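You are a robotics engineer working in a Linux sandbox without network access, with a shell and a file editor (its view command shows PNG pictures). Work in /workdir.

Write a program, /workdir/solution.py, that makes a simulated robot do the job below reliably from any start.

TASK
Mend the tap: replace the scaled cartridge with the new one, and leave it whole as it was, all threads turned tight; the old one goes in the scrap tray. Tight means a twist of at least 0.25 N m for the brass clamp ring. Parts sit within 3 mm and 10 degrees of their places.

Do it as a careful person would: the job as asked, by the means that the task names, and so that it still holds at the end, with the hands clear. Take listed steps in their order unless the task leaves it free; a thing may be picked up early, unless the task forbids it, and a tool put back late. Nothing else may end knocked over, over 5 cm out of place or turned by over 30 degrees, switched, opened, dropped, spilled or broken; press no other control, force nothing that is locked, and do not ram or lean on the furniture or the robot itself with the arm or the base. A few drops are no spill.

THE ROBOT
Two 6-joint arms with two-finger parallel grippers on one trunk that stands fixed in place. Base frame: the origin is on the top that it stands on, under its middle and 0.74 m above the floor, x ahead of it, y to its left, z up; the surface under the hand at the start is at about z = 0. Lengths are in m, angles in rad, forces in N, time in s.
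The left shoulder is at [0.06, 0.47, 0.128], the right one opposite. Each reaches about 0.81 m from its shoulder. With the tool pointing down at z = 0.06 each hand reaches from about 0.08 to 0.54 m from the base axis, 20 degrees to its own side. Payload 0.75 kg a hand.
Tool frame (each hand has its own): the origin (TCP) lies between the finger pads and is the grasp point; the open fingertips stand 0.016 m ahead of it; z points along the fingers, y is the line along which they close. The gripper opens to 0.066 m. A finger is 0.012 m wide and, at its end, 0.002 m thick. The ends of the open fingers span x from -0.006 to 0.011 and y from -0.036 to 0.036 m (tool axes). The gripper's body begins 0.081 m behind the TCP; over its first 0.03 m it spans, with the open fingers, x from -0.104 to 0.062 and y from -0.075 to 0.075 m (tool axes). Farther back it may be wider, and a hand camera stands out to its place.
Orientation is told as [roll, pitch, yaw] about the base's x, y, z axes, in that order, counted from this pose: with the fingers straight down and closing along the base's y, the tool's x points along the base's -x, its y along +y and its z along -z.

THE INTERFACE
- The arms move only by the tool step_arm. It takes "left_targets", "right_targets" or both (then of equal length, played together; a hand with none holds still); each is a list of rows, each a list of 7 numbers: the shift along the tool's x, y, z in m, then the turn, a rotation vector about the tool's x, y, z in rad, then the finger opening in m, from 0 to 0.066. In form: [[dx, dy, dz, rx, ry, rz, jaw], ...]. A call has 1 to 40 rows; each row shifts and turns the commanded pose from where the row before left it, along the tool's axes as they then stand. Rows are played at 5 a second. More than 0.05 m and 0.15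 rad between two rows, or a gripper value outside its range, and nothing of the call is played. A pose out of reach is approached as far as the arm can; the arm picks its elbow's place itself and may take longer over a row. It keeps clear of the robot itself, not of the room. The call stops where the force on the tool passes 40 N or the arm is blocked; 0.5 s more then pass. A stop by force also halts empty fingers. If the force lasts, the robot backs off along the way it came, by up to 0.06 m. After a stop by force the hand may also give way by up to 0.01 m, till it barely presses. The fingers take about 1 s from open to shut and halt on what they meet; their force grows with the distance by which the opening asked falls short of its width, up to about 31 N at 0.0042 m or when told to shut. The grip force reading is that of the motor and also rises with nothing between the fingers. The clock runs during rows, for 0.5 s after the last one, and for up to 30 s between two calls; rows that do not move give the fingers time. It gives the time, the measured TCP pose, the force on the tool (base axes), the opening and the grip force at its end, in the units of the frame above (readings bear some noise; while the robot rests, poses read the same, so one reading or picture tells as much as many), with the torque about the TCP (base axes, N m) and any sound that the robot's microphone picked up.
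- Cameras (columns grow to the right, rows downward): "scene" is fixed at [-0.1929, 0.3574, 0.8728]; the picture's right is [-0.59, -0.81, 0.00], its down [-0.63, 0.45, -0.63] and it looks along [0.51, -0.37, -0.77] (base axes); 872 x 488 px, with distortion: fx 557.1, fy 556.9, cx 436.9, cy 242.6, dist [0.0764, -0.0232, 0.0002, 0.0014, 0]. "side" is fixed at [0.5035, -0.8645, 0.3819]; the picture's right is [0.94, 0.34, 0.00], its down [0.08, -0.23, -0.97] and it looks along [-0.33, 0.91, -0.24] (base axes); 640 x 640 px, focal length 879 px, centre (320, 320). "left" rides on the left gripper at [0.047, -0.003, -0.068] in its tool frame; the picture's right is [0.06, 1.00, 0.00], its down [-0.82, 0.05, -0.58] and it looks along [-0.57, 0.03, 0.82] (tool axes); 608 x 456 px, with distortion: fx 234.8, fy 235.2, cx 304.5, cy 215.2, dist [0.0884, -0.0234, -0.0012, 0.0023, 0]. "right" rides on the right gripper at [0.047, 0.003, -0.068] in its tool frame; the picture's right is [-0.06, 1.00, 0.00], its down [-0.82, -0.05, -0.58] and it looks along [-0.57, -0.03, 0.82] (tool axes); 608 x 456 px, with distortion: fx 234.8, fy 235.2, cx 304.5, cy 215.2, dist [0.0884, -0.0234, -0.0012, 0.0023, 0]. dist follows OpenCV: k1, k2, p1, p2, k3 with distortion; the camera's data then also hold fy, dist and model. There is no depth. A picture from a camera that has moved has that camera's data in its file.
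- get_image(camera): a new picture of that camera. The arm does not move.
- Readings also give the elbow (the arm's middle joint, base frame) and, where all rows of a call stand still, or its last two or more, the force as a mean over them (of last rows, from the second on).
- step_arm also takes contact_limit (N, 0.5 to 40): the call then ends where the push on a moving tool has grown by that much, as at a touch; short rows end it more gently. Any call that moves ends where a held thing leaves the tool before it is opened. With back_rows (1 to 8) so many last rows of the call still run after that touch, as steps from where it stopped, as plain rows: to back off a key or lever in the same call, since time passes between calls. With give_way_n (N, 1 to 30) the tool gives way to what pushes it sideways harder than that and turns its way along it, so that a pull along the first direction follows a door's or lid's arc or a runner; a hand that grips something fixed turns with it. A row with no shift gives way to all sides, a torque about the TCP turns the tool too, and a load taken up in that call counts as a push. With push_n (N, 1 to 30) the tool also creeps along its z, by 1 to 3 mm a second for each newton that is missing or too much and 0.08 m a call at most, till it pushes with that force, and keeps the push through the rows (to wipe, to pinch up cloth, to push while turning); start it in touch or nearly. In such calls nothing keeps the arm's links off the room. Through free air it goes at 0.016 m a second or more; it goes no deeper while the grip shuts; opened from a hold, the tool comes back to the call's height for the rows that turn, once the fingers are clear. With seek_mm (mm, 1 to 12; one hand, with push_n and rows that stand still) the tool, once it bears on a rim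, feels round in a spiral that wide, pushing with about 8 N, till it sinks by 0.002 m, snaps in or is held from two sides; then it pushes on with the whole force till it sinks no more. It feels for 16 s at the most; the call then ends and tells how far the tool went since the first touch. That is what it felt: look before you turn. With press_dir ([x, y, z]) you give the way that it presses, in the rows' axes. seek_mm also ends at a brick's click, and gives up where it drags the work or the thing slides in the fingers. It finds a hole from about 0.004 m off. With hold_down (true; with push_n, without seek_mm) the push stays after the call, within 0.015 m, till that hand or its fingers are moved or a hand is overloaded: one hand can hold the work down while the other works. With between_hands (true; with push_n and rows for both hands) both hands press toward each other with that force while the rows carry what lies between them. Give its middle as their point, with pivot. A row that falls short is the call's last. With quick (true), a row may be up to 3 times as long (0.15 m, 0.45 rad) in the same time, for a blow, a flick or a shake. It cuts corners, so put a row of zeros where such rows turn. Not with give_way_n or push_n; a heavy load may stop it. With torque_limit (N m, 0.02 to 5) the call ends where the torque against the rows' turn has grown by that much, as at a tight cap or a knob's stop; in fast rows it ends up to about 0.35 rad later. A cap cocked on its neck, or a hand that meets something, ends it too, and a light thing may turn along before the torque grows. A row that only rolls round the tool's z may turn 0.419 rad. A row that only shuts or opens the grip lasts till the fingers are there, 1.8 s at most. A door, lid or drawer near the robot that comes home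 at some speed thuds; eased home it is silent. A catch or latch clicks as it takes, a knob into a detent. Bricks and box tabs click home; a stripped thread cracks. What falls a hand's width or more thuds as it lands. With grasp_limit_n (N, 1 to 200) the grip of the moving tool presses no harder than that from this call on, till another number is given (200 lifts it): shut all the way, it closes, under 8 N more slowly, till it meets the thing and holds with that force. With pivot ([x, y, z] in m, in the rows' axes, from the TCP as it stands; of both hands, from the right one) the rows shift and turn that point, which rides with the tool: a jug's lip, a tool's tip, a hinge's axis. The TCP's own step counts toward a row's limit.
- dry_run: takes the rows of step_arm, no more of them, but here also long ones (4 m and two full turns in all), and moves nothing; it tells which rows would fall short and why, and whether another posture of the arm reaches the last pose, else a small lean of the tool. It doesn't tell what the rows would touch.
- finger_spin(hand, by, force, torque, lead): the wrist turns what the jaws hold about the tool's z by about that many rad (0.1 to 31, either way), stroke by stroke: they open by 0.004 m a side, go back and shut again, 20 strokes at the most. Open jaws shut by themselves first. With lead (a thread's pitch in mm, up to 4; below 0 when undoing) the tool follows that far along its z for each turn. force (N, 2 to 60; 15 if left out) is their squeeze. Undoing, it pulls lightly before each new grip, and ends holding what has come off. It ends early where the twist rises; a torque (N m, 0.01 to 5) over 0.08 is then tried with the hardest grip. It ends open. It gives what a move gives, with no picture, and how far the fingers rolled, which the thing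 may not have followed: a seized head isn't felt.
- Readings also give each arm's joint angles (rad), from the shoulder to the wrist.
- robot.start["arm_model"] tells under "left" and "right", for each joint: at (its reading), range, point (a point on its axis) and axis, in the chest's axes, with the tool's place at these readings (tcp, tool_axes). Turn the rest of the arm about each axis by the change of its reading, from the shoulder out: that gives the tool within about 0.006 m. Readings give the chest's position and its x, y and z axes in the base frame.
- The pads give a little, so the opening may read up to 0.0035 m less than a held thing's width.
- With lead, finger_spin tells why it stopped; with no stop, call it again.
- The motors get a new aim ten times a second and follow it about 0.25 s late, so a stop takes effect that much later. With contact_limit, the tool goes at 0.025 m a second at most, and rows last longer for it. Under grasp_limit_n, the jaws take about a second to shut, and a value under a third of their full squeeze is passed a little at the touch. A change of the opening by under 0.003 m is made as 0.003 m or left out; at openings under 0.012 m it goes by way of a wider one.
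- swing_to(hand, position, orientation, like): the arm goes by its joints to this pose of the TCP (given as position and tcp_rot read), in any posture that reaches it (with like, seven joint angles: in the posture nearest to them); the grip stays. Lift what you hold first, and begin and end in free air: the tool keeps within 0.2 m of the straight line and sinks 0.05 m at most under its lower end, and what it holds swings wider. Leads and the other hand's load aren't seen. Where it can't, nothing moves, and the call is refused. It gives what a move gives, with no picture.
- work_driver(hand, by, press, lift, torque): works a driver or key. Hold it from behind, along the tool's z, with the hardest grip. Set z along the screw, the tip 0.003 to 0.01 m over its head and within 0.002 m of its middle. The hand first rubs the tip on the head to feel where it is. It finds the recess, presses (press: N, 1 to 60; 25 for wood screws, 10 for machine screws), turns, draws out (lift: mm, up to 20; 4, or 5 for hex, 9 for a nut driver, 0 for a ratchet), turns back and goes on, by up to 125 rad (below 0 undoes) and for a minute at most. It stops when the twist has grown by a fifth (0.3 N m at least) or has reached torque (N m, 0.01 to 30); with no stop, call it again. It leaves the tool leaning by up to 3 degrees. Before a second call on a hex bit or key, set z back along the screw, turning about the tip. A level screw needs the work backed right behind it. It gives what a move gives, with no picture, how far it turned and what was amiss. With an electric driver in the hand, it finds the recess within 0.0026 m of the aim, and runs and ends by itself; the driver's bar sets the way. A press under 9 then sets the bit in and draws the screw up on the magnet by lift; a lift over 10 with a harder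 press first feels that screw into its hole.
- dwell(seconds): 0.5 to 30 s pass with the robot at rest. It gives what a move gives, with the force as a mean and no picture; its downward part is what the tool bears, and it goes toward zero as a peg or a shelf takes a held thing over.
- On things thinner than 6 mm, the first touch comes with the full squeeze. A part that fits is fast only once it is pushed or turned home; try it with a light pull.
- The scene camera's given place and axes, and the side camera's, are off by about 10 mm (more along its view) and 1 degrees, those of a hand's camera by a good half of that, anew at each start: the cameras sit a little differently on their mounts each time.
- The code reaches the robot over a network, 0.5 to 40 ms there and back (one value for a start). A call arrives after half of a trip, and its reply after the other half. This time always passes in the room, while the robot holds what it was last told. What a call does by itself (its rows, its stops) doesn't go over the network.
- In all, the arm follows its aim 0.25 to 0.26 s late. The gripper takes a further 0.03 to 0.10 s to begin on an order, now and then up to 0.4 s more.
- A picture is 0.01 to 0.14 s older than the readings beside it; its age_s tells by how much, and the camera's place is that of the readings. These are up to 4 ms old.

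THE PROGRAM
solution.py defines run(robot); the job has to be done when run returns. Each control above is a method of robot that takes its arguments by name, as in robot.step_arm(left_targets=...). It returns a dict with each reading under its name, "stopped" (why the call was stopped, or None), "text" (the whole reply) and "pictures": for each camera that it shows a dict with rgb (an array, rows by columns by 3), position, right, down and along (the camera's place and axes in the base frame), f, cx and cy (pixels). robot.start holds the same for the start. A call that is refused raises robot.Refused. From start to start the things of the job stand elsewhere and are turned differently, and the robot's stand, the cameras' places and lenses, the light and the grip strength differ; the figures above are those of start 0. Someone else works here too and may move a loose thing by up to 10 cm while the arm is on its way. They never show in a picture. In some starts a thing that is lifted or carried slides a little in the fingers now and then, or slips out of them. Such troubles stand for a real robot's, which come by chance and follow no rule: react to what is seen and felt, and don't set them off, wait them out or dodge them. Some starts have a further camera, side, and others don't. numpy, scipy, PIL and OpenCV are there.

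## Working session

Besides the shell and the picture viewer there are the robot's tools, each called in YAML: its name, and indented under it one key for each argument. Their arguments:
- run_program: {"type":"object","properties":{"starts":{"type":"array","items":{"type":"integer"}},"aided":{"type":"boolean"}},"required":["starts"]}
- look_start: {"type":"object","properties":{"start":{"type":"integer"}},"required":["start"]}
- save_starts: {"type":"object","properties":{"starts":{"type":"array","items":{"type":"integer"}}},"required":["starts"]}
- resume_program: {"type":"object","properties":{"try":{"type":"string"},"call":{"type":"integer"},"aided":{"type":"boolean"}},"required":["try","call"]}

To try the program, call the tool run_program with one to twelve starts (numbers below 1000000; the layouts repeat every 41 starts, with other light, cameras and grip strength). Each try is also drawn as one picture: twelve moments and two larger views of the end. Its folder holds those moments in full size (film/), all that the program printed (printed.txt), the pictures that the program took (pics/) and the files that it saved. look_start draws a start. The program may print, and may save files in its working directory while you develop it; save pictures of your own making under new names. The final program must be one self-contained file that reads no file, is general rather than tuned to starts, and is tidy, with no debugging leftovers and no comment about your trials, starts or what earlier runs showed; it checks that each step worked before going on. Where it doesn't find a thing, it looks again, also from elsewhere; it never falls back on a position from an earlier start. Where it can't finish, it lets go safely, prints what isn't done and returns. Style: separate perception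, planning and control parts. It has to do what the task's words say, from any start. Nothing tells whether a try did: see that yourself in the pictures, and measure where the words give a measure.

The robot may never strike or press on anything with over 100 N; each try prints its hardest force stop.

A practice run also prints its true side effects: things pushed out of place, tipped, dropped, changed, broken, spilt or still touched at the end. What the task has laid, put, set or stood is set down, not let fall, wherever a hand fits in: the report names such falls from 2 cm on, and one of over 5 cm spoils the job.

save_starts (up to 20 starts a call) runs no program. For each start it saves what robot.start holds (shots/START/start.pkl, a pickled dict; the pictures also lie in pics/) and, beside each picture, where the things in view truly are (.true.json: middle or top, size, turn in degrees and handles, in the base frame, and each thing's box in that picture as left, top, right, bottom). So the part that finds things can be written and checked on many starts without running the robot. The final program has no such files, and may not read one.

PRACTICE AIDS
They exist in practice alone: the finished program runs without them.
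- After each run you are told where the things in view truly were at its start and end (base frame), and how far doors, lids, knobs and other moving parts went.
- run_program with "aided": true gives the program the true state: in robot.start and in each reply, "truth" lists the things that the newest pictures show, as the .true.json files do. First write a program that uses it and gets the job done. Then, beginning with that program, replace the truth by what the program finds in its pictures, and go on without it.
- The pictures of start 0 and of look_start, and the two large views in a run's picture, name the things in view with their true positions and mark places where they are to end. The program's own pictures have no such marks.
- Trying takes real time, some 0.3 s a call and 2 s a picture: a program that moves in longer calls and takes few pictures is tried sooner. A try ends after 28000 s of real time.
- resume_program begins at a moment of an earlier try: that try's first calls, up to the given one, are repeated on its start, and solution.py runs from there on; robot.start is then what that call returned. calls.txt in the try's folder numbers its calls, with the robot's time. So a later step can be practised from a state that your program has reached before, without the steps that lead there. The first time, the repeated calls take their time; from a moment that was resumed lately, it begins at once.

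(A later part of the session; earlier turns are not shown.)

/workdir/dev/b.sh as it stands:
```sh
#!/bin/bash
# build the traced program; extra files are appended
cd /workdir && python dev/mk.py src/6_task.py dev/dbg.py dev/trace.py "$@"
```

run_program:
  starts: [216,217,218,219,220,221,222,223,224,225,226,227]
  aided: false

```text
start 216: the program ran to its end; ended at 692 s after 431 calls; force stops 0; side effects: none; picture: runs/036_start216/film.png
truly, at the start (base frame, m): spare basin tap middle [0.172, -0.063, 0.055], turned -98.0 degrees; new cartridge middle [0.127, 0.16, 0.034], turned -62.0 degrees; chrome dome middle [0.192, -0.066, 0.117], turned -98.0 degrees; chrome lever middle [0.152, -0.06, 0.15], turned -98.0 degrees; scrap top [0.237, -0.292, 0.004], turned -59.0 degrees; scrap tray middle [0.237, -0.292, 0.018], turned -59.0 degrees; cartridge board middle [0.317, 0.248, 0.004], turned -94.0 degrees; tap leaflet middle [0.529, -0.032, 0.133], turned -90.0 degrees; iron middle [0.09, 0.77, 0.215], turned 70.0 degrees; blue shorts middle [0.489, -0.399, 0.033], its own corners (two of the hem, then the upper outer ends) [[0.443, -0.389, 0.001], [0.452, -0.519, 0.001], [0.557, -0.517, 0.006], [0.582, -0.369, 0.002]], the middle of its top edge [0.509, -0.475, 0.001], 18% lying open
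truly, at the end (base frame, m): spare basin tap middle [0.173, -0.063, 0.055], turned -98.0 degrees; new cartridge middle [0.192, -0.067, 0.118], turned -97.0 degrees; brass clamp ring middle [0.193, -0.066, 0.113], turned 106.0 degrees; chrome dome middle [0.193, -0.066, 0.117], turned -97.0 degrees; chrome lever middle [0.154, -0.06, 0.15], turned -98.0 degrees; scaled cartridge middle [0.237, -0.294, 0.038], turned -90.0 degrees; scrap top [0.237, -0.292, 0.004], turned -59.0 degrees; scrap tray middle [0.237, -0.292, 0.018], turned -59.0 degrees; cartridge board middle [0.317, 0.248, 0.004], turned -94.0 degrees; blue shorts middle [0.489, -0.399, 0.033], its own corners (two of the hem, then the upper outer ends) [[0.443, -0.389, 0.001], [0.452, -0.519, 0.001], [0.557, -0.517, 0.006], [0.582, -0.369, 0.002]], the middle of its top edge [0.509, -0.475, 0.001], 18% lying open; iron middle [0.09, 0.77, 0.215], turned 70.0 degrees
truly, parts that move: iron heat dial turns from 0 (shut) to 270 (open) degrees: 0 at the start, 0 to 0 on the way, 0 at the end
The tap is mended.

start 217: the program ran to its end; ended at 844 s after 514 calls; force stops 0; side effects: none; picture: runs/036_start217/film.png
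truly, at the start (base frame, m): spare basin tap middle [0.296, 0.001, 0.055], turned -68.0 degrees; new cartridge middle [0.159, 0.338, 0.018], turned 81.0 degrees; chrome dome middle [0.314, 0.008, 0.117], turned -68.0 degrees; chrome lever middle [0.278, -0.006, 0.15], turned -68.0 degrees; scrap top [0.289, -0.354, 0.004], turned -114.0 degrees; cartridge board middle [0.268, 0.265, 0.004], turned -95.0 degrees; tap leaflet middle [0.548, -0.057, 0.133], turned -86.0 degrees; scrap tray middle [0.289, -0.354, 0.018], turned -114.0 degrees
truly, at the end (base frame, m): spare basin tap middle [0.296, 0.001, 0.055], turned -68.0 degrees; new cartridge middle [0.315, 0.007, 0.118], turned -67.0 degrees; chrome dome middle [0.315, 0.009, 0.117], turned -68.0 degrees; chrome lever middle [0.278, -0.006, 0.15], turned -67.0 degrees; scaled cartridge middle [0.29, -0.355, 0.038], turned -91.0 degrees; scrap top [0.289, -0.354, 0.004], turned -114.0 degrees; scrap tray middle [0.289, -0.354, 0.018], turned -114.0 degrees; cartridge board middle [0.268, 0.265, 0.004], turned -95.0 degrees; blue shorts middle [0.539, -0.399, 0.033], its own corners (two of the hem, then the upper outer ends) [[0.493, -0.389, 0.001], [0.502, -0.519, 0.001], [0.607, -0.517, 0.006], [0.632, -0.369, 0.002]], the middle of its top edge [0.559, -0.475, 0.001], 18% lying open; iron middle [0.14, 0.77, 0.215], turned 70.0 degrees
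truly, parts that move: iron heat dial turns from 0 (shut) to 270 (open) degrees: 0 at the start, 0 to 0 on the way, 0 at the end
The tap is mended.

start 218: the program ran to its end; ended at 696 s after 435 calls; force stops 0; side effects: none; picture: runs/036_start218/film.png
truly, at the start (base frame, m): spare basin tap middle [0.205, -0.039, 0.055], turned -69.0 degrees; new cartridge middle [0.315, 0.203, 0.034], turned -75.0 degrees; chrome dome middle [0.224, -0.032, 0.117], turned -69.0 degrees; chrome lever middle [0.187, -0.046, 0.15], turned -69.0 degrees; scrap top [0.259, -0.257, 0.004], turned -76.0 degrees; tap leaflet middle [0.498, 0.097, 0.133], turned -83.0 degrees; scrap tray middle [0.259, -0.257, 0.018], turned -76.0 degrees; cartridge board middle [0.191, 0.286, 0.004], turned -101.0 degrees; blue shorts middle [0.489, -0.349, 0.033], its own corners (two of the hem, then the upper outer ends) [[0.443, -0.339, 0.001], [0.452, -0.469, 0.001], [0.557, -0.467, 0.006], [0.582, -0.319, 0.002]], the middle of its top edge [0.509, -0.425, 0.001], 18% lying open
truly, at the end (base frame, m): spare basin tap middle [0.205, -0.039, 0.055], turned -69.0 degrees; new cartridge middle [0.224, -0.034, 0.118], turned -68.0 degrees; brass clamp ring middle [0.224, -0.032, 0.113], turned 136.0 degrees; chrome dome middle [0.224, -0.032, 0.117], turned -69.0 degrees; chrome lever middle [0.187, -0.047, 0.15], turned -69.0 degrees; scaled cartridge middle [0.259, -0.258, 0.038], turned -90.0 degrees; scrap top [0.259, -0.257, 0.004], turned -76.0 degrees; cartridge board middle [0.191, 0.286, 0.004], turned -101.0 degrees; scrap tray middle [0.259, -0.257, 0.018], turned -76.0 degrees; blue shorts middle [0.489, -0.349, 0.033], its own corners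 (two of the hem, then the upper outer ends) [[0.443, -0.339, 0.001], [0.452, -0.469, 0.001], [0.557, -0.467, 0.006], [0.582, -0.319, 0.002]], the middle of its top edge [0.509, -0.425, 0.001], 18% lying open
The tap is mended.

start 219: the program ran to its end; ended at 709 s after 470 calls; force stops 0; side effects: none; picture: runs/036_start219/film.png
truly, at the start (base frame, m): spare basin tap middle [0.293, -0.04, 0.055], turned -132.0 degrees; new cartridge middle [0.259, 0.317, 0.042], turned -11.0 degrees; chrome dome middle [0.308, -0.053, 0.117], turned -132.0 degrees; chrome lever middle [0.278, -0.026, 0.15], turned -132.0 degrees; scrap top [0.288, -0.361, 0.004], turned -79.0 degrees; cartridge board middle [0.242, 0.26, 0.004], turned -64.0 degrees; tap leaflet middle [0.547, -0.021, 0.133], turned -91.0 degrees; scrap tray middle [0.288, -0.361, 0.018], turned -79.0 degrees; blue shorts middle [0.539, -0.399, 0.033], its own corners (two of the hem, then the upper outer ends) [[0.493, -0.389, 0.001], [0.502, -0.519, 0.001], [0.607, -0.517, 0.006], [0.632, -0.369, 0.002]], the middle of its top edge [0.559, -0.475, 0.001], 18% lying open
truly, at the end (base frame, m): spare basin tap middle [0.294, -0.041, 0.055], turned -133.0 degrees; new cartridge middle [0.308, -0.055, 0.118], turned -132.0 degrees; brass clamp ring middle [0.309, -0.055, 0.113], turned 68.0 degrees; chrome dome middle [0.309, -0.055, 0.117], turned -133.0 degrees; chrome lever middle [0.28, -0.028, 0.15], turned -133.0 degrees; scaled cartridge middle [0.288, -0.358, 0.038], turned 151.0 degrees; scrap top [0.289, -0.361, 0.004], turned -79.0 degrees; scrap tray middle [0.289, -0.361, 0.018], turned -79.0 degrees; cartridge board middle [0.242, 0.26, 0.004],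 turned -64.0 degrees; iron heat dial middle [0.145, 0.784, 0.218], turned to 0.0 degrees (shut 0.0, open 270.0); iron middle [0.14, 0.77, 0.215], turned 70.0 degrees; blue shorts middle [0.539, -0.399, 0.033], its own corners (two of the hem, then the upper outer ends) [[0.493, -0.389, 0.001], [0.502, -0.519, 0.001], [0.607, -0.517, 0.006], [0.632, -0.369, 0.002]], the middle of its top edge [0.559, -0.475, 0.001], 18% lying open
truly, parts that move: iron heat dial turns from 0 (shut) to 270 (open) degrees: 0 at the start, 0 to 0 on the way, 0 at the end
The tap is mended.

start 220: the program ran to its end; ended at 704 s after 448 calls; force stops 0; side effects: none; picture: runs/036_start220/film.png
truly, at the start (base frame, m): spare basin tap middle [0.198, -0.061, 0.055], turned -69.0 degrees; new cartridge middle [0.336, 0.177, 0.037], turned 13.0 degrees; chrome dome middle [0.217, -0.054, 0.117], turned -69.0 degrees; chrome lever middle [0.18, -0.068, 0.15], turned -69.0 degrees; scrap top [0.274, -0.285, 0.004], turned -85.0 degrees; scrap tray middle [0.274, -0.285, 0.018], turned -85.0 degrees; tap leaflet middle [0.571, 0.044, 0.133], turned -86.0 degrees; cartridge board middle [0.318, 0.277, 0.004], turned -115.0 degrees; blue shorts middle [0.539, -0.349, 0.033], its own corners (two of the hem, then the upper outer ends) [[0.493, -0.339, 0.001], [0.502, -0.469, 0.001], [0.607, -0.467, 0.006], [0.632, -0.319, 0.002]], the middle of its top edge [0.559, -0.425, 0.001], 18% lying open
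truly, at the end (base frame, m): spare basin tap middle [0.198, -0.061, 0.055], turned -69.0 degrees; new cartridge middle [0.217, -0.056, 0.118], turned -70.0 degrees; chrome dome middle [0.217, -0.054, 0.117], turned -69.0 degrees; chrome lever middle [0.18, -0.068, 0.15], turned -70.0 degrees; scaled cartridge middle [0.275, -0.285, 0.038], turned -88.0 degrees; scrap top [0.274, -0.285, 0.004], turned -85.0 degrees; scrap tray middle [0.274, -0.285, 0.018], turned -85.0 degrees; cartridge board middle [0.318, 0.277, 0.004], turned -115.0 degrees; blue shorts middle [0.539, -0.349, 0.033], its own corners (two of the hem, then the upper outer ends) [[0.493, -0.339, 0.001], [0.502, -0.469, 0.001], [0.607, -0.467, 0.006], [0.632, -0.319, 0.002]], the middle of its top edge [0.559, -0.425, 0.001], 18% lying open; iron heat dial middle [0.145, 0.834, 0.218], turned to 0.0 degrees (shut 0.0, open 270.0); iron middle [0.14, 0.82, 0.215], turned 70.0 degrees
truly, parts that move: iron heat dial turns from 0 (shut) to 270 (open) degrees: 0 at the start, 0 to 0 on the way, 0 at the end
The tap is mended.

start 221: the program ran to its end; ended at 748 s after 458 calls; force stops 0; side effects: none; picture: runs/036_start221/film.png
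truly, at the start (base frame, m): spare basin tap middle [0.244, 0.068, 0.055], turned -107.0 degrees; new cartridge middle [0.133, 0.253, 0.034], turned -165.0 degrees; chrome dome middle [0.263, 0.063, 0.117], turned -107.0 degrees; chrome lever middle [0.225, 0.074, 0.15], turned -107.0 degrees; scrap top [0.211, -0.281, 0.004], turned -112.0 degrees; tap leaflet middle [0.51, 0.017, 0.133], turned -84.0 degrees; cartridge board middle [0.279, 0.288, 0.004], turned -96.0 degrees; scrap tray middle [0.211, -0.281, 0.018], turned -112.0 degrees; blue shorts middle [0.489, -0.349, 0.033], its own corners (two of the hem, then the upper outer ends) [[0.443, -0.339, 0.001], [0.452, -0.469, 0.001], [0.557, -0.467, 0.006], [0.582, -0.319, 0.002]], the middle of its top edge [0.509, -0.425, 0.001], 18% lying open
truly, at the end (base frame, m): spare basin tap middle [0.251, 0.073, 0.055], turned -102.0 degrees; new cartridge middle [0.27, 0.067, 0.118], turned -105.0 degrees; chrome dome middle [0.27, 0.069, 0.117], turned -102.0 degrees; chrome lever middle [0.233, 0.079, 0.15], turned -105.0 degrees; scaled cartridge middle [0.207, -0.28, 0.038], turned -150.0 degrees; scrap top [0.211, -0.281, 0.004], turned -112.0 degrees; cartridge board middle [0.279, 0.288, 0.004], turned -96.0 degrees; scrap tray middle [0.211, -0.281, 0.018], turned -112.0 degrees; blue shorts middle [0.489, -0.349, 0.033], its own corners (two of the hem, then the upper outer ends) [[0.443, -0.339, 0.001], [0.452, -0.469, 0.001], [0.557, -0.467, 0.006], [0.582, -0.319, 0.002]], the middle of its top edge [0.509, -0.425, 0.001], 18% lying open
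The tap is mended.

start 222: the program ran to its end; ended at 864 s after 522 calls; force stops 0; side effects: none; picture: runs/036_start222/film.png
truly, at the start (base frame, m): spare basin tap middle [0.227, 0.009, 0.055], turned -66.0 degrees; new cartridge middle [0.269, 0.257, 0.042], turned -24.0 degrees; chrome dome middle [0.246, 0.017, 0.117], turned -66.0 degrees; chrome lever middle [0.209, 0.001, 0.15], turned -66.0 degrees; scrap top [0.267, -0.256, 0.004], turned -66.0 degrees; cartridge board middle [0.318, 0.208, 0.004], turned -89.0 degrees; scrap tray middle [0.267, -0.256, 0.018], turned -66.0 degrees; tap leaflet middle [0.538, 0.046, 0.133], turned -87.0 degrees
truly, at the end (base frame, m): spare basin tap middle [0.227, 0.009, 0.055], turned -66.0 degrees; new cartridge middle [0.247, 0.016, 0.118], turned -66.0 degrees; chrome dome middle [0.246, 0.017, 0.117], turned -66.0 degrees; chrome lever middle [0.21, 0.001, 0.15], turned -65.0 degrees; scaled cartridge middle [0.267, -0.258, 0.038], turned -90.0 degrees; scrap top [0.267, -0.256, 0.004], turned -66.0 degrees; scrap tray middle [0.267, -0.256, 0.018], turned -66.0 degrees; cartridge board middle [0.318, 0.208, 0.004], turned -89.0 degrees; iron heat dial middle [0.145, 0.784, 0.218], turned to 0.0 degrees (shut 0.0, open 270.0); blue shorts middle [0.539, -0.399, 0.033], its own corners (two of the hem, then the upper outer ends) [[0.493, -0.389, 0.001], [0.502, -0.519, 0.001], [0.607, -0.517, 0.006], [0.632, -0.369, 0.002]], the middle of its top edge [0.559, -0.475, 0.001], 18% lying open; iron middle [0.14, 0.77, 0.215], turned 70.0 degrees
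truly, parts that move: iron heat dial turns from 0 (shut) to 270 (open) degrees: 0 at the start, 0 to 0 on the way, 0 at the end
Trouble: the clamp ring is not where it was.
The tap is mended.

start 223: the program ran to its end; ended at 751 s after 459 calls; force stops 0; side effects: none; picture: runs/036_start223/film.png
truly, at the start (base frame, m): spare basin tap middle [0.176, -0.033, 0.055], turned -75.0 degrees; new cartridge middle [0.2, 0.321, 0.016], turned -108.0 degrees; chrome dome middle [0.195, -0.028, 0.117], turned -75.0 degrees; chrome lever middle [0.157, -0.037, 0.15], turned -75.0 degrees; scrap top [0.275, -0.321, 0.004], turned -90.0 degrees; scrap tray middle [0.275, -0.321, 0.018], turned -90.0 degrees; cartridge board middle [0.294, 0.244, 0.004], turned -109.0 degrees; tap leaflet middle [0.536, -0.025, 0.133], turned -86.0 degrees; blue shorts middle [0.539, -0.399, 0.033], its own corners (two of the hem, then the upper outer ends) [[0.493, -0.389, 0.001], [0.502, -0.519, 0.001], [0.607, -0.517, 0.006], [0.632, -0.369, 0.002]], the middle of its top edge [0.559, -0.475, 0.001], 18% lying open
truly, at the end (base frame, m): spare basin tap middle [0.176, -0.033, 0.055], turned -75.0 degrees; new cartridge middle [0.196, -0.029, 0.118], turned -77.0 degrees; brass clamp ring middle [0.195, -0.028, 0.113], turned 129.0 degrees; chrome dome middle [0.195, -0.028, 0.117], turned -76.0 degrees; chrome lever middle [0.157, -0.037, 0.15], turned -76.0 degrees; scaled cartridge middle [0.276, -0.321, 0.038], turned -91.0 degrees; scrap top [0.275, -0.321, 0.004], turned -90.0 degrees; scrap tray middle [0.275, -0.321, 0.018], turned -90.0 degrees; cartridge board middle [0.294, 0.244, 0.004], turned -109.0 degrees; blue shorts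 middle [0.539, -0.399, 0.033], its own corners (two of the hem, then the upper outer ends) [[0.493, -0.389, 0.001], [0.502, -0.519, 0.001], [0.607, -0.517, 0.006], [0.632, -0.369, 0.002]], the middle of its top edge [0.559, -0.475, 0.001], 18% lying open; iron middle [0.14, 0.77, 0.215], turned 70.0 degrees
truly, parts that move: iron heat dial turns from 0 (shut) to 270 (open) degrees: 0 at the start, 0 to 0 on the way, 0 at the end
The tap is mended.

start 224: the program ran to its end; ended at 878 s after 520 calls; force stops 0; side effects: none; picture: runs/036_start224/film.png
truly, at the start (base frame, m): spare basin tap middle [0.239, 0.031, 0.055], turned -67.0 degrees; new cartridge middle [0.214, 0.365, 0.042], turned 13.0 degrees; chrome dome middle [0.258, 0.038, 0.117], turned -67.0 degrees; chrome lever middle [0.222, 0.023, 0.15], turned -67.0 degrees; scrap top [0.219, -0.273, 0.004], turned -117.0 degrees; tap leaflet middle [0.5, 0.055, 0.133], turned -82.0 degrees; cartridge board middle [0.22, 0.309, 0.004], turned -63.0 degrees; scrap tray middle [0.219, -0.273, 0.018], turned -117.0 degrees; blue shorts middle [0.489, -0.349, 0.033], its own corners (two of the hem, then the upper outer ends) [[0.443, -0.339, 0.001], [0.452, -0.469, 0.001], [0.557, -0.467, 0.006], [0.582, -0.319, 0.002]], the middle of its top edge [0.509, -0.425, 0.001], 18% lying open
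truly, at the end (base frame, m): spare basin tap middle [0.24, 0.031, 0.055], turned -67.0 degrees; new cartridge middle [0.259, 0.037, 0.118], turned -68.0 degrees; chrome dome middle [0.258, 0.039, 0.117], turned -67.0 degrees; chrome lever middle [0.221, 0.024, 0.15], turned -69.0 degrees; scaled cartridge middle [0.217, -0.274, 0.038], turned -120.0 degrees; scrap top [0.219, -0.273, 0.004], turned -117.0 degrees; cartridge board middle [0.22, 0.309, 0.004], turned -63.0 degrees; scrap tray middle [0.219, -0.273, 0.018], turned -117.0 degrees; blue shorts middle [0.489, -0.349, 0.033], its own corners (two of the hem, then the upper outer ends) [[0.443, -0.339, 0.001], [0.452, -0.469, 0.001], [0.557, -0.467, 0.006], [0.582, -0.319, 0.002]], the middle of its top edge [0.509, -0.425, 0.001], 18% lying open
Trouble: the fingers missed the scaled cartridge.
The tap is mended.

start 225: the program ran to its end; ended at 740 s after 475 calls; force stops 0; side effects: none; picture: runs/036_start225/film.png
truly, at the start (base frame, m): spare basin tap middle [0.197, -0.03, 0.055], turned -54.0 degrees; new cartridge middle [0.102, 0.332, 0.034], turned -109.0 degrees; chrome dome middle [0.214, -0.018, 0.117], turned -54.0 degrees; chrome lever middle [0.181, -0.041, 0.15], turned -54.0 degrees; scrap top [0.208, -0.29, 0.004], turned -58.0 degrees; tap leaflet middle [0.46, 0.021, 0.133], turned -95.0 degrees; scrap tray middle [0.208, -0.29, 0.018], turned -58.0 degrees; cartridge board middle [0.232, 0.275, 0.004], turned -56.0 degrees; blue shorts middle [0.439, -0.349, 0.033], its own corners (two of the hem, then the upper outer ends) [[0.393, -0.339, 0.001], [0.402, -0.469, 0.001], [0.507, -0.467, 0.006], [0.532, -0.319, 0.002]], the middle of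 its top edge [0.459, -0.425, 0.001], 18% lying open
truly, at the end (base frame, m): spare basin tap middle [0.197, -0.03, 0.055], turned -55.0 degrees; new cartridge middle [0.214, -0.021, 0.118], turned -55.0 degrees; brass clamp ring middle [0.214, -0.019, 0.113], turned 134.0 degrees; chrome dome middle [0.214, -0.019, 0.117], turned -55.0 degrees; chrome lever middle [0.181, -0.042, 0.15], turned -55.0 degrees; scaled cartridge middle [0.208, -0.291, 0.038], turned -91.0 degrees; scrap top [0.208, -0.29, 0.004], turned -58.0 degrees; scrap tray middle [0.208, -0.29, 0.018], turned -58.0 degrees; blue shorts middle [0.439, -0.349, 0.033], its own corners (two of the hem, then the upper outer ends) [[0.393, -0.339, 0.001], [0.402, -0.469, 0.001], [0.507, -0.467, 0.006], [0.532, -0.319, 0.002]], the middle of its top edge [0.459, -0.425, 0.001], 18% lying open; cartridge board middle [0.232, 0.275, 0.004], turned -56.0 degrees
The tap is mended.

start 226: the program ran to its end; ended at 697 s after 436 calls; force stops 0; side effects: none; picture: runs/036_start226/film.png
truly, at the start (base frame, m): spare basin tap middle [0.288, -0.014, 0.055], turned -94.0 degrees; new cartridge middle [0.261, 0.332, 0.042], turned 40.0 degrees; chrome dome middle [0.308, -0.015, 0.117], turned -94.0 degrees; chrome lever middle [0.269, -0.012, 0.15], turned -94.0 degrees; scrap top [0.276, -0.339, 0.004], turned -68.0 degrees; tap leaflet middle [0.52, -0.024, 0.133], turned -95.0 degrees; scrap tray middle [0.276, -0.339, 0.018], turned -68.0 degrees; cartridge board middle [0.266, 0.292, 0.004], turned -111.0 degrees
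truly, at the end (base frame, m): spare basin tap middle [0.289, -0.014, 0.055], turned -94.0 degrees; new cartridge middle [0.309, -0.017, 0.118], turned -93.0 degrees; brass clamp ring middle [0.309, -0.016, 0.113], turned 109.0 degrees; chrome dome middle [0.309, -0.016, 0.117], turned -93.0 degrees; chrome lever middle [0.269, -0.013, 0.15], turned -94.0 degrees; scaled cartridge middle [0.276, -0.341, 0.038], turned -90.0 degrees; scrap top [0.276, -0.339, 0.004], turned -68.0 degrees; scrap tray middle [0.276, -0.339, 0.018], turned -68.0 degrees; cartridge board middle [0.266, 0.292, 0.004], turned -111.0 degrees; iron middle [0.14, 0.77, 0.215], turned 70.0 degrees; blue shorts middle [0.539, -0.399, 0.033], its own corners (two of the hem, then the upper outer ends) [[0.493, -0.389, 0.001], [0.502, -0.519, 0.001], [0.607, -0.517, 0.006], [0.632, -0.369, 0.002]], the middle of its top edge [0.559, -0.475, 0.001], 18% lying open
truly, parts that move: iron heat dial turns from 0 (shut) to 270 (open) degrees: 0 at the start, 0 to 0 on the way, 0 at the end
The tap is mended.

start 227: the program ran to its end; ended at 1183 s after 653 calls; force stops 0; side effects: none; picture: runs/036_start227/film.png
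truly, at the start (base frame, m): spare basin tap middle [0.176, -0.01, 0.055], turned -85.0 degrees; new cartridge middle [0.257, 0.26, 0.042], turned 87.0 degrees; chrome dome middle [0.196, -0.008, 0.117], turned -85.0 degrees; chrome lever middle [0.157, -0.012, 0.15], turned -85.0 degrees; scrap top [0.307, -0.24, 0.004], turned -100.0 degrees; scrap tray middle [0.307, -0.24, 0.018], turned -100.0 degrees; cartridge board middle [0.285, 0.232, 0.004], turned -92.0 degrees; tap leaflet middle [0.523, 0.135, 0.133], turned -86.0 degrees; blue shorts middle [0.539, -0.349, 0.033], its own corners (two of the hem, then the upper outer ends) [[0.493, -0.339, 0.001], [0.502, -0.469, 0.001], [0.607, -0.467, 0.006], [0.632, -0.319, 0.002]], the middle of its top edge [0.559, -0.425, 0.001], 18% lying open
truly, at the end (base frame, m): spare basin tap middle [0.176, -0.011, 0.055], turned -86.0 degrees; new cartridge middle [0.196, -0.01, 0.118], turned -85.0 degrees; brass clamp ring middle [0.196, -0.009, 0.113], turned 107.0 degrees; chrome dome middle [0.196, -0.009, 0.117], turned -80.0 degrees; chrome lever middle [0.157, -0.012, 0.15], turned -86.0 degrees; scaled cartridge middle [0.307, -0.243, 0.038], turned -96.0 degrees; scrap top [0.309, -0.239, 0.004], turned -100.0 degrees; cartridge board middle [0.285, 0.232, 0.004], turned -92.0 degrees; scrap tray middle [0.309, -0.239, 0.018], turned -100.0 degrees; blue shorts middle [0.539, -0.349, 0.033], its own corners (two of the hem, then the upper outer ends) [[0.493, -0.339, 0.001], [0.502, -0.469, 0.001], [0.607, -0.467, 0.006], [0.632, -0.319, 0.002]], the middle of its top edge [0.559, -0.425, 0.001], 18% lying open; iron middle [0.14, 0.82, 0.215], turned 70.0 degrees
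truly, parts that move: iron heat dial turns from 0 (shut) to 270 (open) degrees: 0 at the start, 0 to 0 on the way, 0 at the end
Trouble: the new cartridge slipped out of the fingers.
Trouble: the right arm was stopped on its way.
Trouble: the lever slipped out of the fingers.
Trouble: the lever slipped out of the fingers.
The tap is mended.
```

```bash
cd /workdir && ls runs/036_start227 runs/036_start227/pics | head -30 && cat runs/036_start227/printed.txt && head -5 runs/036_start227/calls.txt | cut -c1-250 && grep -n -i -E "stop|left the tool|thud" runs/036_start227/calls.txt | cut -c1-300 | head -20; cmp solution.py dev/solution_v036.py && echo same
```

```text
runs/036_start227:
calls.txt
film
film.png
pics
printed.txt
solution.py

runs/036_start227/pics:
000_left.json
000_left.png
000_right.json
000_right.png
000_scene.json
000_scene.png
000_side.json
000_side.png
007_left.json
007_left.png
011_left.json
011_left.png
014_left.json
014_left.png
017_left.json
017_left.png
021_left.json
021_left.png
025_left.json
025_left.png
029_right.json
Trouble: the new cartridge slipped out of the fingers.
Trouble: the right arm was stopped on its way.
Trouble: the lever slipped out of the fingers.
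Trouble: the lever slipped out of the fingers.
The tap is mended.
1 0.9 s swing_to
2 1.7 s swing_to
3 2.8 s step_arm
4 6.4 s step_arm
5 10.6 s step_arm
same
```

View /workdir/runs/036_start227/film.png

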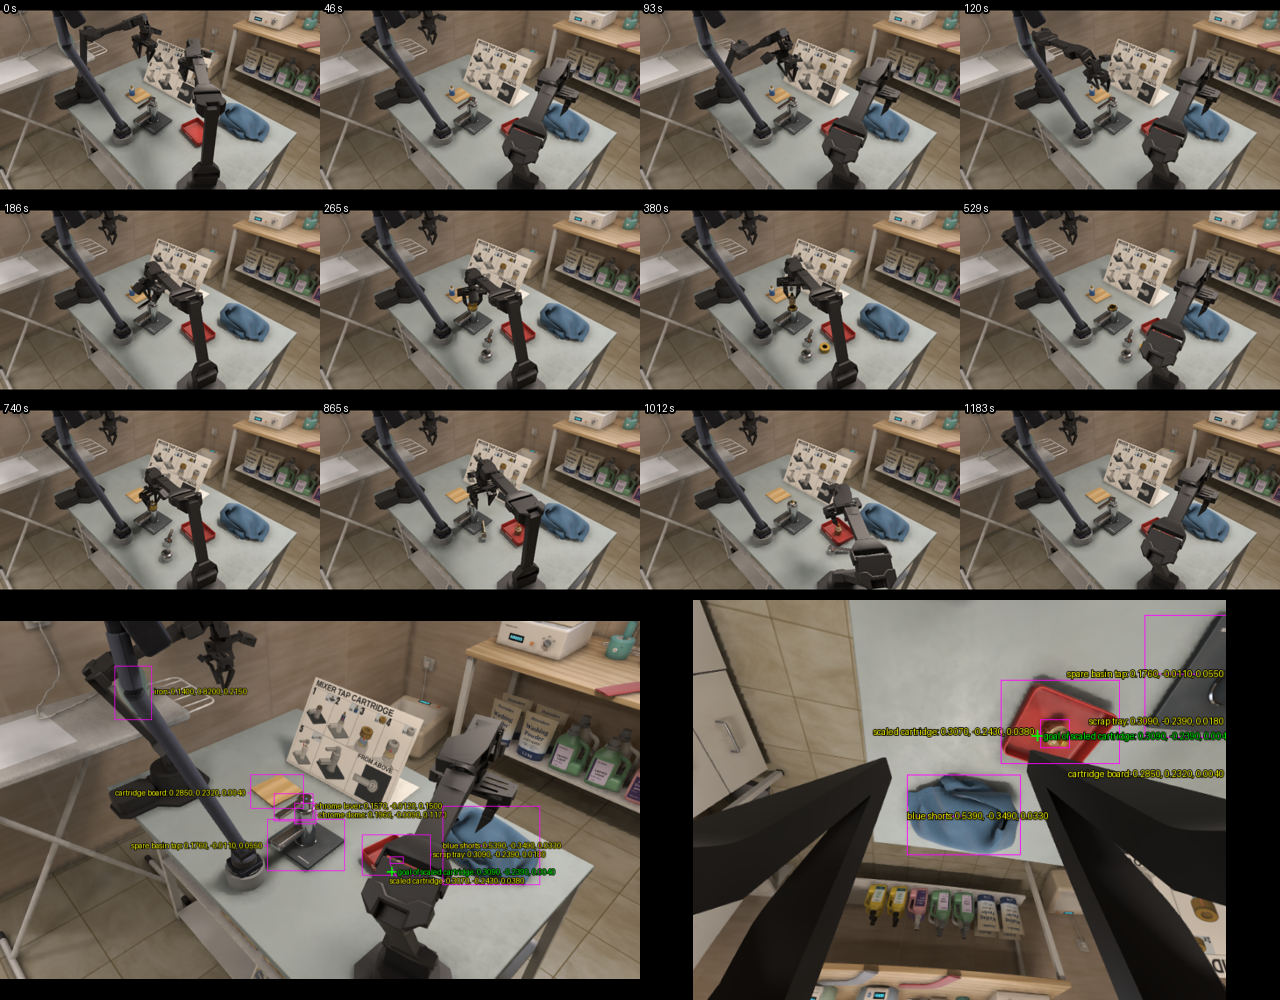

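View /workdir/runs/036_start221/film.png

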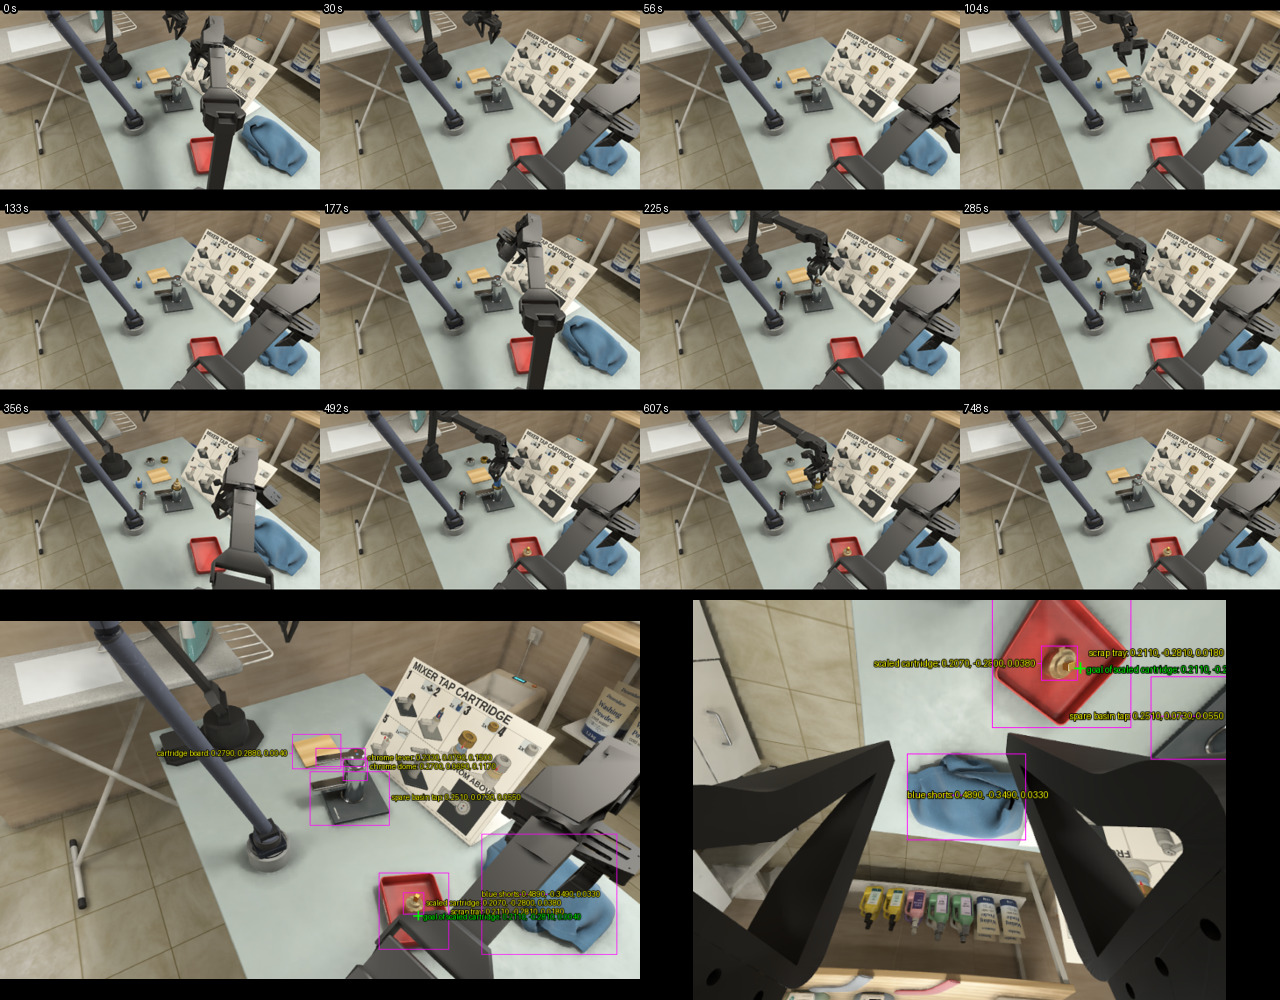

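```bash
cd /workdir && cat dev/trace.py | head -120 && cat dev/seg.sh dev/rec.sh && dev/b.sh
```

```text
# ---- development tracing ----
import pickle, time, os, builtins
class Spy:
    def __init__(s, robot, replay=None, n=0):
        s.robot = robot; s.Refused = robot.Refused; s.log = []; s.truth = {}; s.replay = []; s.start = robot.start
        if replay:
            old = pickle.load(open(replay + '/log.pkl', 'rb')); s.start = old[0][2]; s.replay = old[1:n + 1]
        s.last = {}; s.keep('start', {}, s.start)
    def keep(s, name, args, r):
        if isinstance(r, dict):
            if name == 'step_arm' or name == 'swing_to': r = {k: v for k, v in r.items() if k != 'pictures'}
            s.last.update(r)
            for t in r.get('truth') or []: s.truth[t['name']] = dict(t, at=len(s.log))
        s.log.append((name, args, r))
    def __getattr__(s, name):
        def call(**args):
            if s.replay:
                n, a, r = s.replay.pop(0); assert n == name, (n, name, len(s.log))
            else:
                try: r = getattr(s.robot, name)(**args)
                except s.Refused as e: r = str(e)
            s.keep(name, args, r)
            if isinstance(r, str): say('REFUSED', name, r); raise s.Refused(r)
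            if r.get('stopped') or 'out of reach' in r.get('text', ''): say('STOP', name, (r.get('stopped') or '')[:90], [l[:150] for l in r['text'].split('\n') if 'reach' in l])
            if r.get('heard'): say('HEARD', r['heard'])
            return r
        return call
    def save(s): pickle.dump(s.log, open('log.pkl', 'wb')); pickle.dump(CASES, open('cases.pkl', 'wb'))
CASES = []; SPY = [None]; DEPTH = [0]; G = {}; RESUME = ()
def say(*a):
    with open('dev.txt', 'a') as f: builtins.print('#%d' % (len(SPY[0].log) - 1), ' ' * DEPTH[0], *a, file=f)
def print(*a): builtins.print('#%d' % (len(SPY[0].log) - 1), *a); say('PRINT', *a)
NAMES = {'tap': 'spare basin tap', 'scrap tray': 'scrap tray', 'board': 'cartridge board', 'lever': 'chrome lever', 'dome': 'chrome dome', 'clamp ring': 'brass clamp ring', 'scaled cartridge': 'scaled cartridge', 'new cartridge': 'new cartridge'}
def tr(thing, pose=None):
    t = SPY[0].truth.get(NAMES[thing.name]); pose = thing.pose if pose is None else pose
    if not t or pose is None: return ''
    c = transform(pose, (thing.skin.min(0) + thing.skin.max(0)) / 2) if thing.name != 'tap' else transform(pose, np.array([0, -0.02, 0.055]))
    return '| true@%d %s d=%s yaw %s tilt %s' % (t['at'], t['centre'], ((c - t['centre']) * 1000).round().astype(int), t.get('yaw'), t.get('tilt'))
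def show(a):
    return a.name if isinstance(a, Thing) else a.side if isinstance(a, Arm) else '%.4g' % a if isinstance(a, (int, float)) else '.'
def wrap(cls, name, after=None, enter=True):
    f = getattr(cls, name)
    def g(s, *a, **k):
        if enter: say(name, *map(show, a), 't=%d' % SPY[0].last['time'])
        DEPTH[0] += 1
        try: r = f(s, *a, **k)
        finally: DEPTH[0] -= 1
        if after: after(s, r, *a, **k)
        return r
    setattr(cls, name, g)
for n in 'take_off scrap fit_cartridge snap_on _press_top _back_out fit_ring _slide_on _leave_on_tap _unscrew _screw_down _tighten'.split(): wrap(Fitter, n)
for n in 'park put_aside set_down _hand_over'.split(): wrap(Porter, n)
for n in '_search _study'.split(): wrap(Scout, n)
_plan_pick = plan_pick
def plan_pick(k, relief, part, *a):
    t0 = time.process_time(); p = _plan_pick(k, relief, part, *a); L = lambda T: np.degrees(lean_of(T @ p.grip.pose @ HAND_DOWN))
    say(' plan', part.name, 'LR'[int(k.shoulder[1] < 0)], 'none' if p.grip is None else '%.2f w %.0f lean %d roll %d; standing lean %d' % (p.cost, p.grip.width * 1000, L(part.pose), np.degrees(k.inverse(part.pose @ p.grip.pose)[5]), L(np.eye(4))), '%.1fs' % (time.process_time() - t0))
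    return p
def rel(a):
    b = G['bench']; return 'in tap ' + fmt(inverse(b.seat(a.load)) @ a.load.pose) if a.load else 'z %.1f' % (a.pose[2, 3] * 1000)
wrap(Arm, 'press', lambda a, r, pose, force=np.zeros(3), **k: say(' press F=%g' % force[2], rel(a), 'w', a.opening, 'Fz', SPY[0].last[a.side + '_ft_force'][2]), False)
wrap(Arm, 'roll', lambda a, r, angle, *x, **k: say(' roll %.1f' % np.degrees(angle), 'at %.1f' % np.degrees(a.rolled), 'M', a.twist, rel(a), 'w', a.opening), False)
wrap(Arm, 'pinch', lambda a, r, part: say(' pinch', part.name, a.opening, 'force', SPY[0].last[a.side + '_finger_force']), False)
wrap(Scout, '_calibrate', lambda s, r, arm, *a: say('calibrated', arm.side, np.degrees(arm.offsets).round(1), len(a[1]) - 6, 'views', tr(s.bench.tap, r)), False)
_fall = Part.fall
def fall(s): say('FALL', s.name, 'from', s.centre.round(3), 'in tap', fmt(inverse(G['bench'].seat(s)) @ s.pose)); _fall(s)
Part.fall = fall
_shoot, _picture = Arm.shoot, Arm.picture
def shoot(s):
    shot = _shoot(s); shot.data['call'] = len(SPY[0].log) - 1
    return shot
def picture(s, shot):
    p = _picture(s, shot); p.origin = dict(call=shot.data['call'], side=s.side, pose=p.pose, colour=s.table_colour, tool=s.kinematics.forward(shot.reading + s.offsets), opening=shot.opening)
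    return p
Arm.shoot, Arm.picture = shoot, picture
def record(name, P, thing, args, fit):
    b = G['bench']
    CASES.append(dict(kind=name, call=len(SPY[0].log) - 1, pictures=[dict(p.origin, free=np.packbits(p.free)) for p in P], thing=thing.name, args=[np.packbits(a) if isinstance(a, np.ndarray) and a.dtype == bool else a for a in args if not isinstance(a, (Thing, Bench))],
        poses={t.name: t.pose for t in b.things}, riders=[t.name for t in b.riders], clear=np.packbits(b.clear), truth=dict(SPY[0].truth), pose=fit.pose, score=fit.score))
def snap(name, pictures, shape, pose):
    if SPY[0].replay: return
    ims = [overlay(p, [(shape, pose, (0, 0, 255))], True, 360) for p in pictures[:4]]
    if ims: cv2.imwrite('%03d_%s.jpg' % (len(SPY[0].log) - 1, name.replace(' ', '_')), np.hstack(ims))
def wrapf(name, thing_of):
    f = globals()[name]
    def g(pictures, *a, **k):
        thing = thing_of(*a); t0 = time.process_time(); fit = f(pictures, *a, **k)
        d = '' if thing.pose is None else 'moved %s yaw %.1f tilt %.1f' % (((transform(fit.pose, thing.middle) - thing.centre) * 1000).round(1), np.degrees(yaw_of(inverse(thing.pose) @ fit.pose)), np.degrees(lean_of(inverse(thing.pose) @ fit.pose)))
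        say(' ' + name, thing.name, '%.2f' % fit.score, d, 'lean %.1f yaw %.1f' % (np.degrees(lean_of(fit.pose)), np.degrees(yaw_of(fit.pose))), tr(thing, fit.pose), '%.1fs' % (time.process_time() - t0))
        P = [pictures] if isinstance(pictures, Picture) else pictures
        record(name, P, thing, a, fit)
        if not name.startswith('rummage') or thing.pose is None: snap(name + '_' + thing.name, best_views(P, transform(fit.pose, thing.skin[::9])) if len(P) > 3 else P, G['bench'].tap_shape() if thing.name == 'tap' else thing.shape, fit.pose)
        return fit
    globals()[name] = g
for n in 'refit_held refit_offered rummage rummage_on_table'.split(): wrapf(n, lambda thing, *a: thing)
for n in 'locate rummage_on_tap study refit_in_place refit_height refit_twist'.split(): wrapf(n, lambda b, thing, *a: thing)
wrap(Bench, '__init__', lambda b, r: G.update(bench=b), False)
wrap(Team, '__init__', lambda b, r, *a: G.update(team=b), False)
_run = run
def run(robot):
    spy = SPY[0] = Spy(robot, *RESUME)
    try: _run(spy)
    except Exception:
        import traceback; say(traceback.format_exc()); builtins.print(traceback.format_exc()[-600:])
    finally: spy.save()
#!/bin/bash
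# seg.sh RUN from to : all trace lines
awk -v a=${2:-0} -v b=${3:-99999} '{n=substr($1,2)+0} n>=a && n<=b' /workdir/runs/$1/dev.txt | sed 's/  */ /g; s/ [0-9.]*s$//' | cut -c1-${4:-170}
#!/bin/bash
# recovery-related lines of a run: rec.sh RUN [from] [to]
awk -v a=${2:-0} -v b=${3:-99999} '{n=substr($1,2)+0} n>=a && n<=b' /workdir/runs/$1/dev.txt | grep -v "press F\|roll \|rummage\|plan \|pinch\|refit_in_place\|refit_held\|HEARD\|put_aside\|set_down\|PRACTICE" | sed 's/  */ /g; s/ [0-9.]*s$//' | cut -c1-190
2375 lines
```

```bash
cd /workdir && sed -n 315,432p src/5_control.py
```

```text
                self.team.go(arm, pose)
                shots[arm].append(arm.shoot())
        self.surveys += 1
        return shots

    def _calibrate(self, arm, tap, shots):
        """Sets the arm's offsets and gives the tap's pose as it sees it. Adds its shots to the others."""
        views, sightings = list(views_of_tap(arm.kinematics, tap, (self.surveys - 1) % 3)), []
        self.team.go(arm, views[0])
        for index, pose in enumerate(views):
            if index:
                arm.move(pose)
            shots.append(arm.shoot())
            picture = arm.picture(shots[-1])
            fit = sight_tap(picture)
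            if fit.score > 0.5:
                sightings.append(sighting(arm.reading, picture, fit))
            if index >= 6 and len(sightings) >= 5:
                offsets, mount, seen, agreeing = calibrate(arm.kinematics, arm.mount, sightings, tap)
                if agreeing >= (6 if index < 12 else 5):
                    arm.offsets, arm.mount = offsets, mount
                    return seen
        raise Trouble(f'the {arm.side} arm could not be calibrated')

    def check(self, arm, thing):
        """Looks whether a thing is where it is believed to be, and corrects the belief."""
        bench, picture = self.bench, self.look_past_load(arm)
        thing = bench.tap if thing in bench.riders else thing
        fit = refit_in_place([picture], bench, thing, thing.pose)
        if fit.score < FOUND:
            thing.doubt = CLOSE
            raise Trouble(f'the {thing.name} is not where it was')
        bench.move(thing, fit.pose)

    def look_past_load(self, arm):
        """A picture without the load, whose place in the fingers is checked on the way."""
        picture, part = arm.look(), arm.load
        if not part:
            return picture
        part.pose = refit_held(picture, part, arm.pose).pose
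        arm.grip = arm.grip._replace(pose=inverse(part.pose) @ arm.pose)
        return picture.without(part.shape, part.pose)

    def gauge_twist(self, arm, part):
        """Looks by what angle a part on the tap is turned from its place."""
        fit = refit_twist(arm.look(), self.bench, part)
        if fit.score > FOUND:
            part.pose = part.pose @ turn(yaw_of(inverse(part.pose) @ fit.pose) * Z)
        return abs(yaw_of(inverse(self.bench.seat(part)) @ part.pose))

    def gauge_height(self, arm, part):
        """Looks how high a cartridge stands in the tap."""
        fit = refit_height(arm.look(), self.bench, part)
        if fit.score > FOUND:
            part.pose = raised(part.pose, max((fit.pose - self.bench.seat(part))[2, 3], 0) - self.bench.height_of(part))

    def distrust_tap(self):
        """Has the tap looked at again before it is next used."""
        self.bench.tap.doubt = max(self.bench.tap.doubt, CLOSE)

    def find(self, thing):
        """Makes sure of a thing's pose, searching ever wider for it. A part is found after the tap."""
        bench = self.bench
        bench.riders = [part for part in bench.riders if not part.doubt]
        if thing in bench.parts:
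            self.find(bench.tap)
        last, untried = thing.pose, True
        if thing.doubt == CLOSE:
            self._study(thing)
        for reach, fringe in ((NEARBY, 0), (NEARBY, 25 * MM), (FAR, 0), (ANYWHERE, 25 * MM), (ANYWHERE, 0.2)):
            if 0 < thing.doubt <= reach and self._search(thing, reach, untried & (depth_in(~bench.clear) <= fringe)):
                self._study(thing)
                if thing.doubt:
                    untried = untried & (norm((GRID - thing.centre)[..., :2]) > 12 * MM)
                    bench.move(thing, last)
        if thing.doubt:
            raise Trouble(f'the {thing.name} is not to be found')
        if thing is bench.dome:                   # its turn does not show, so it is taken to have kept it
            thing.pose = thing.pose @ turn(yaw_of(inverse(thing.pose) @ last) * Z)

    def _look_round(self, point, distance):
        """Pictures of a point from several sides, by the nearer arm and, if need be, the other one."""
        nearest, pictures = self.team.nearest(point), []
        self.searches += 1
        twist = (0, 0.35, -0.35)[self.searches % 3]
        for arm in (nearest, self.team.other(nearest)):
            arm.jaw = OPEN
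            with suppress(NoWay):
                for pose in views_of(arm.kinematics, Relief(self.bench), point, distance, twist):
                    with suppress(NoWay):
                        self.team.go(arm, pose)
                        pictures.append(arm.look())
            if len(pictures) > 2:
                break
        return pictures

    def _search(self, thing, reach, region):
        """Looks for a thing from high up, and tells whether something like it shows."""
        if reach == ANYWHERE:
            pictures = [arm.picture(shot) for arm, shots in self._look_over_table().items() for shot in shots]
        else:
            place = thing.centre * [1, 1, 0]
            pictures, region = self._look_round(place, 0.2 + 0.4 * reach), region & (norm(GRID - place) < reach + 0.08)
        fit = locate(pictures, self.bench, thing, region) if pictures else best_of([])
        if fit.score > FOUND:
            self.bench.move(thing, fit.pose)
        return fit.score > FOUND

    def _study(self, thing):
        """Looks at a thing from close by; that ends the doubt about it or else adds to it."""
        bench, size = self.bench, np.ptp(thing.skin[:, :2], axis=0).max()
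        pictures = self._look_round(transform(thing.pose, thing.heart), 0.05 + 0.6 * size)
        fit = study(pictures, bench, thing) if pictures else best_of([])
        if fit.score < FOUND:
            thing.doubt = max(thing.doubt, NEARBY)
            return
        bench.move(thing, fit.pose)
        thing.doubt = 0
```

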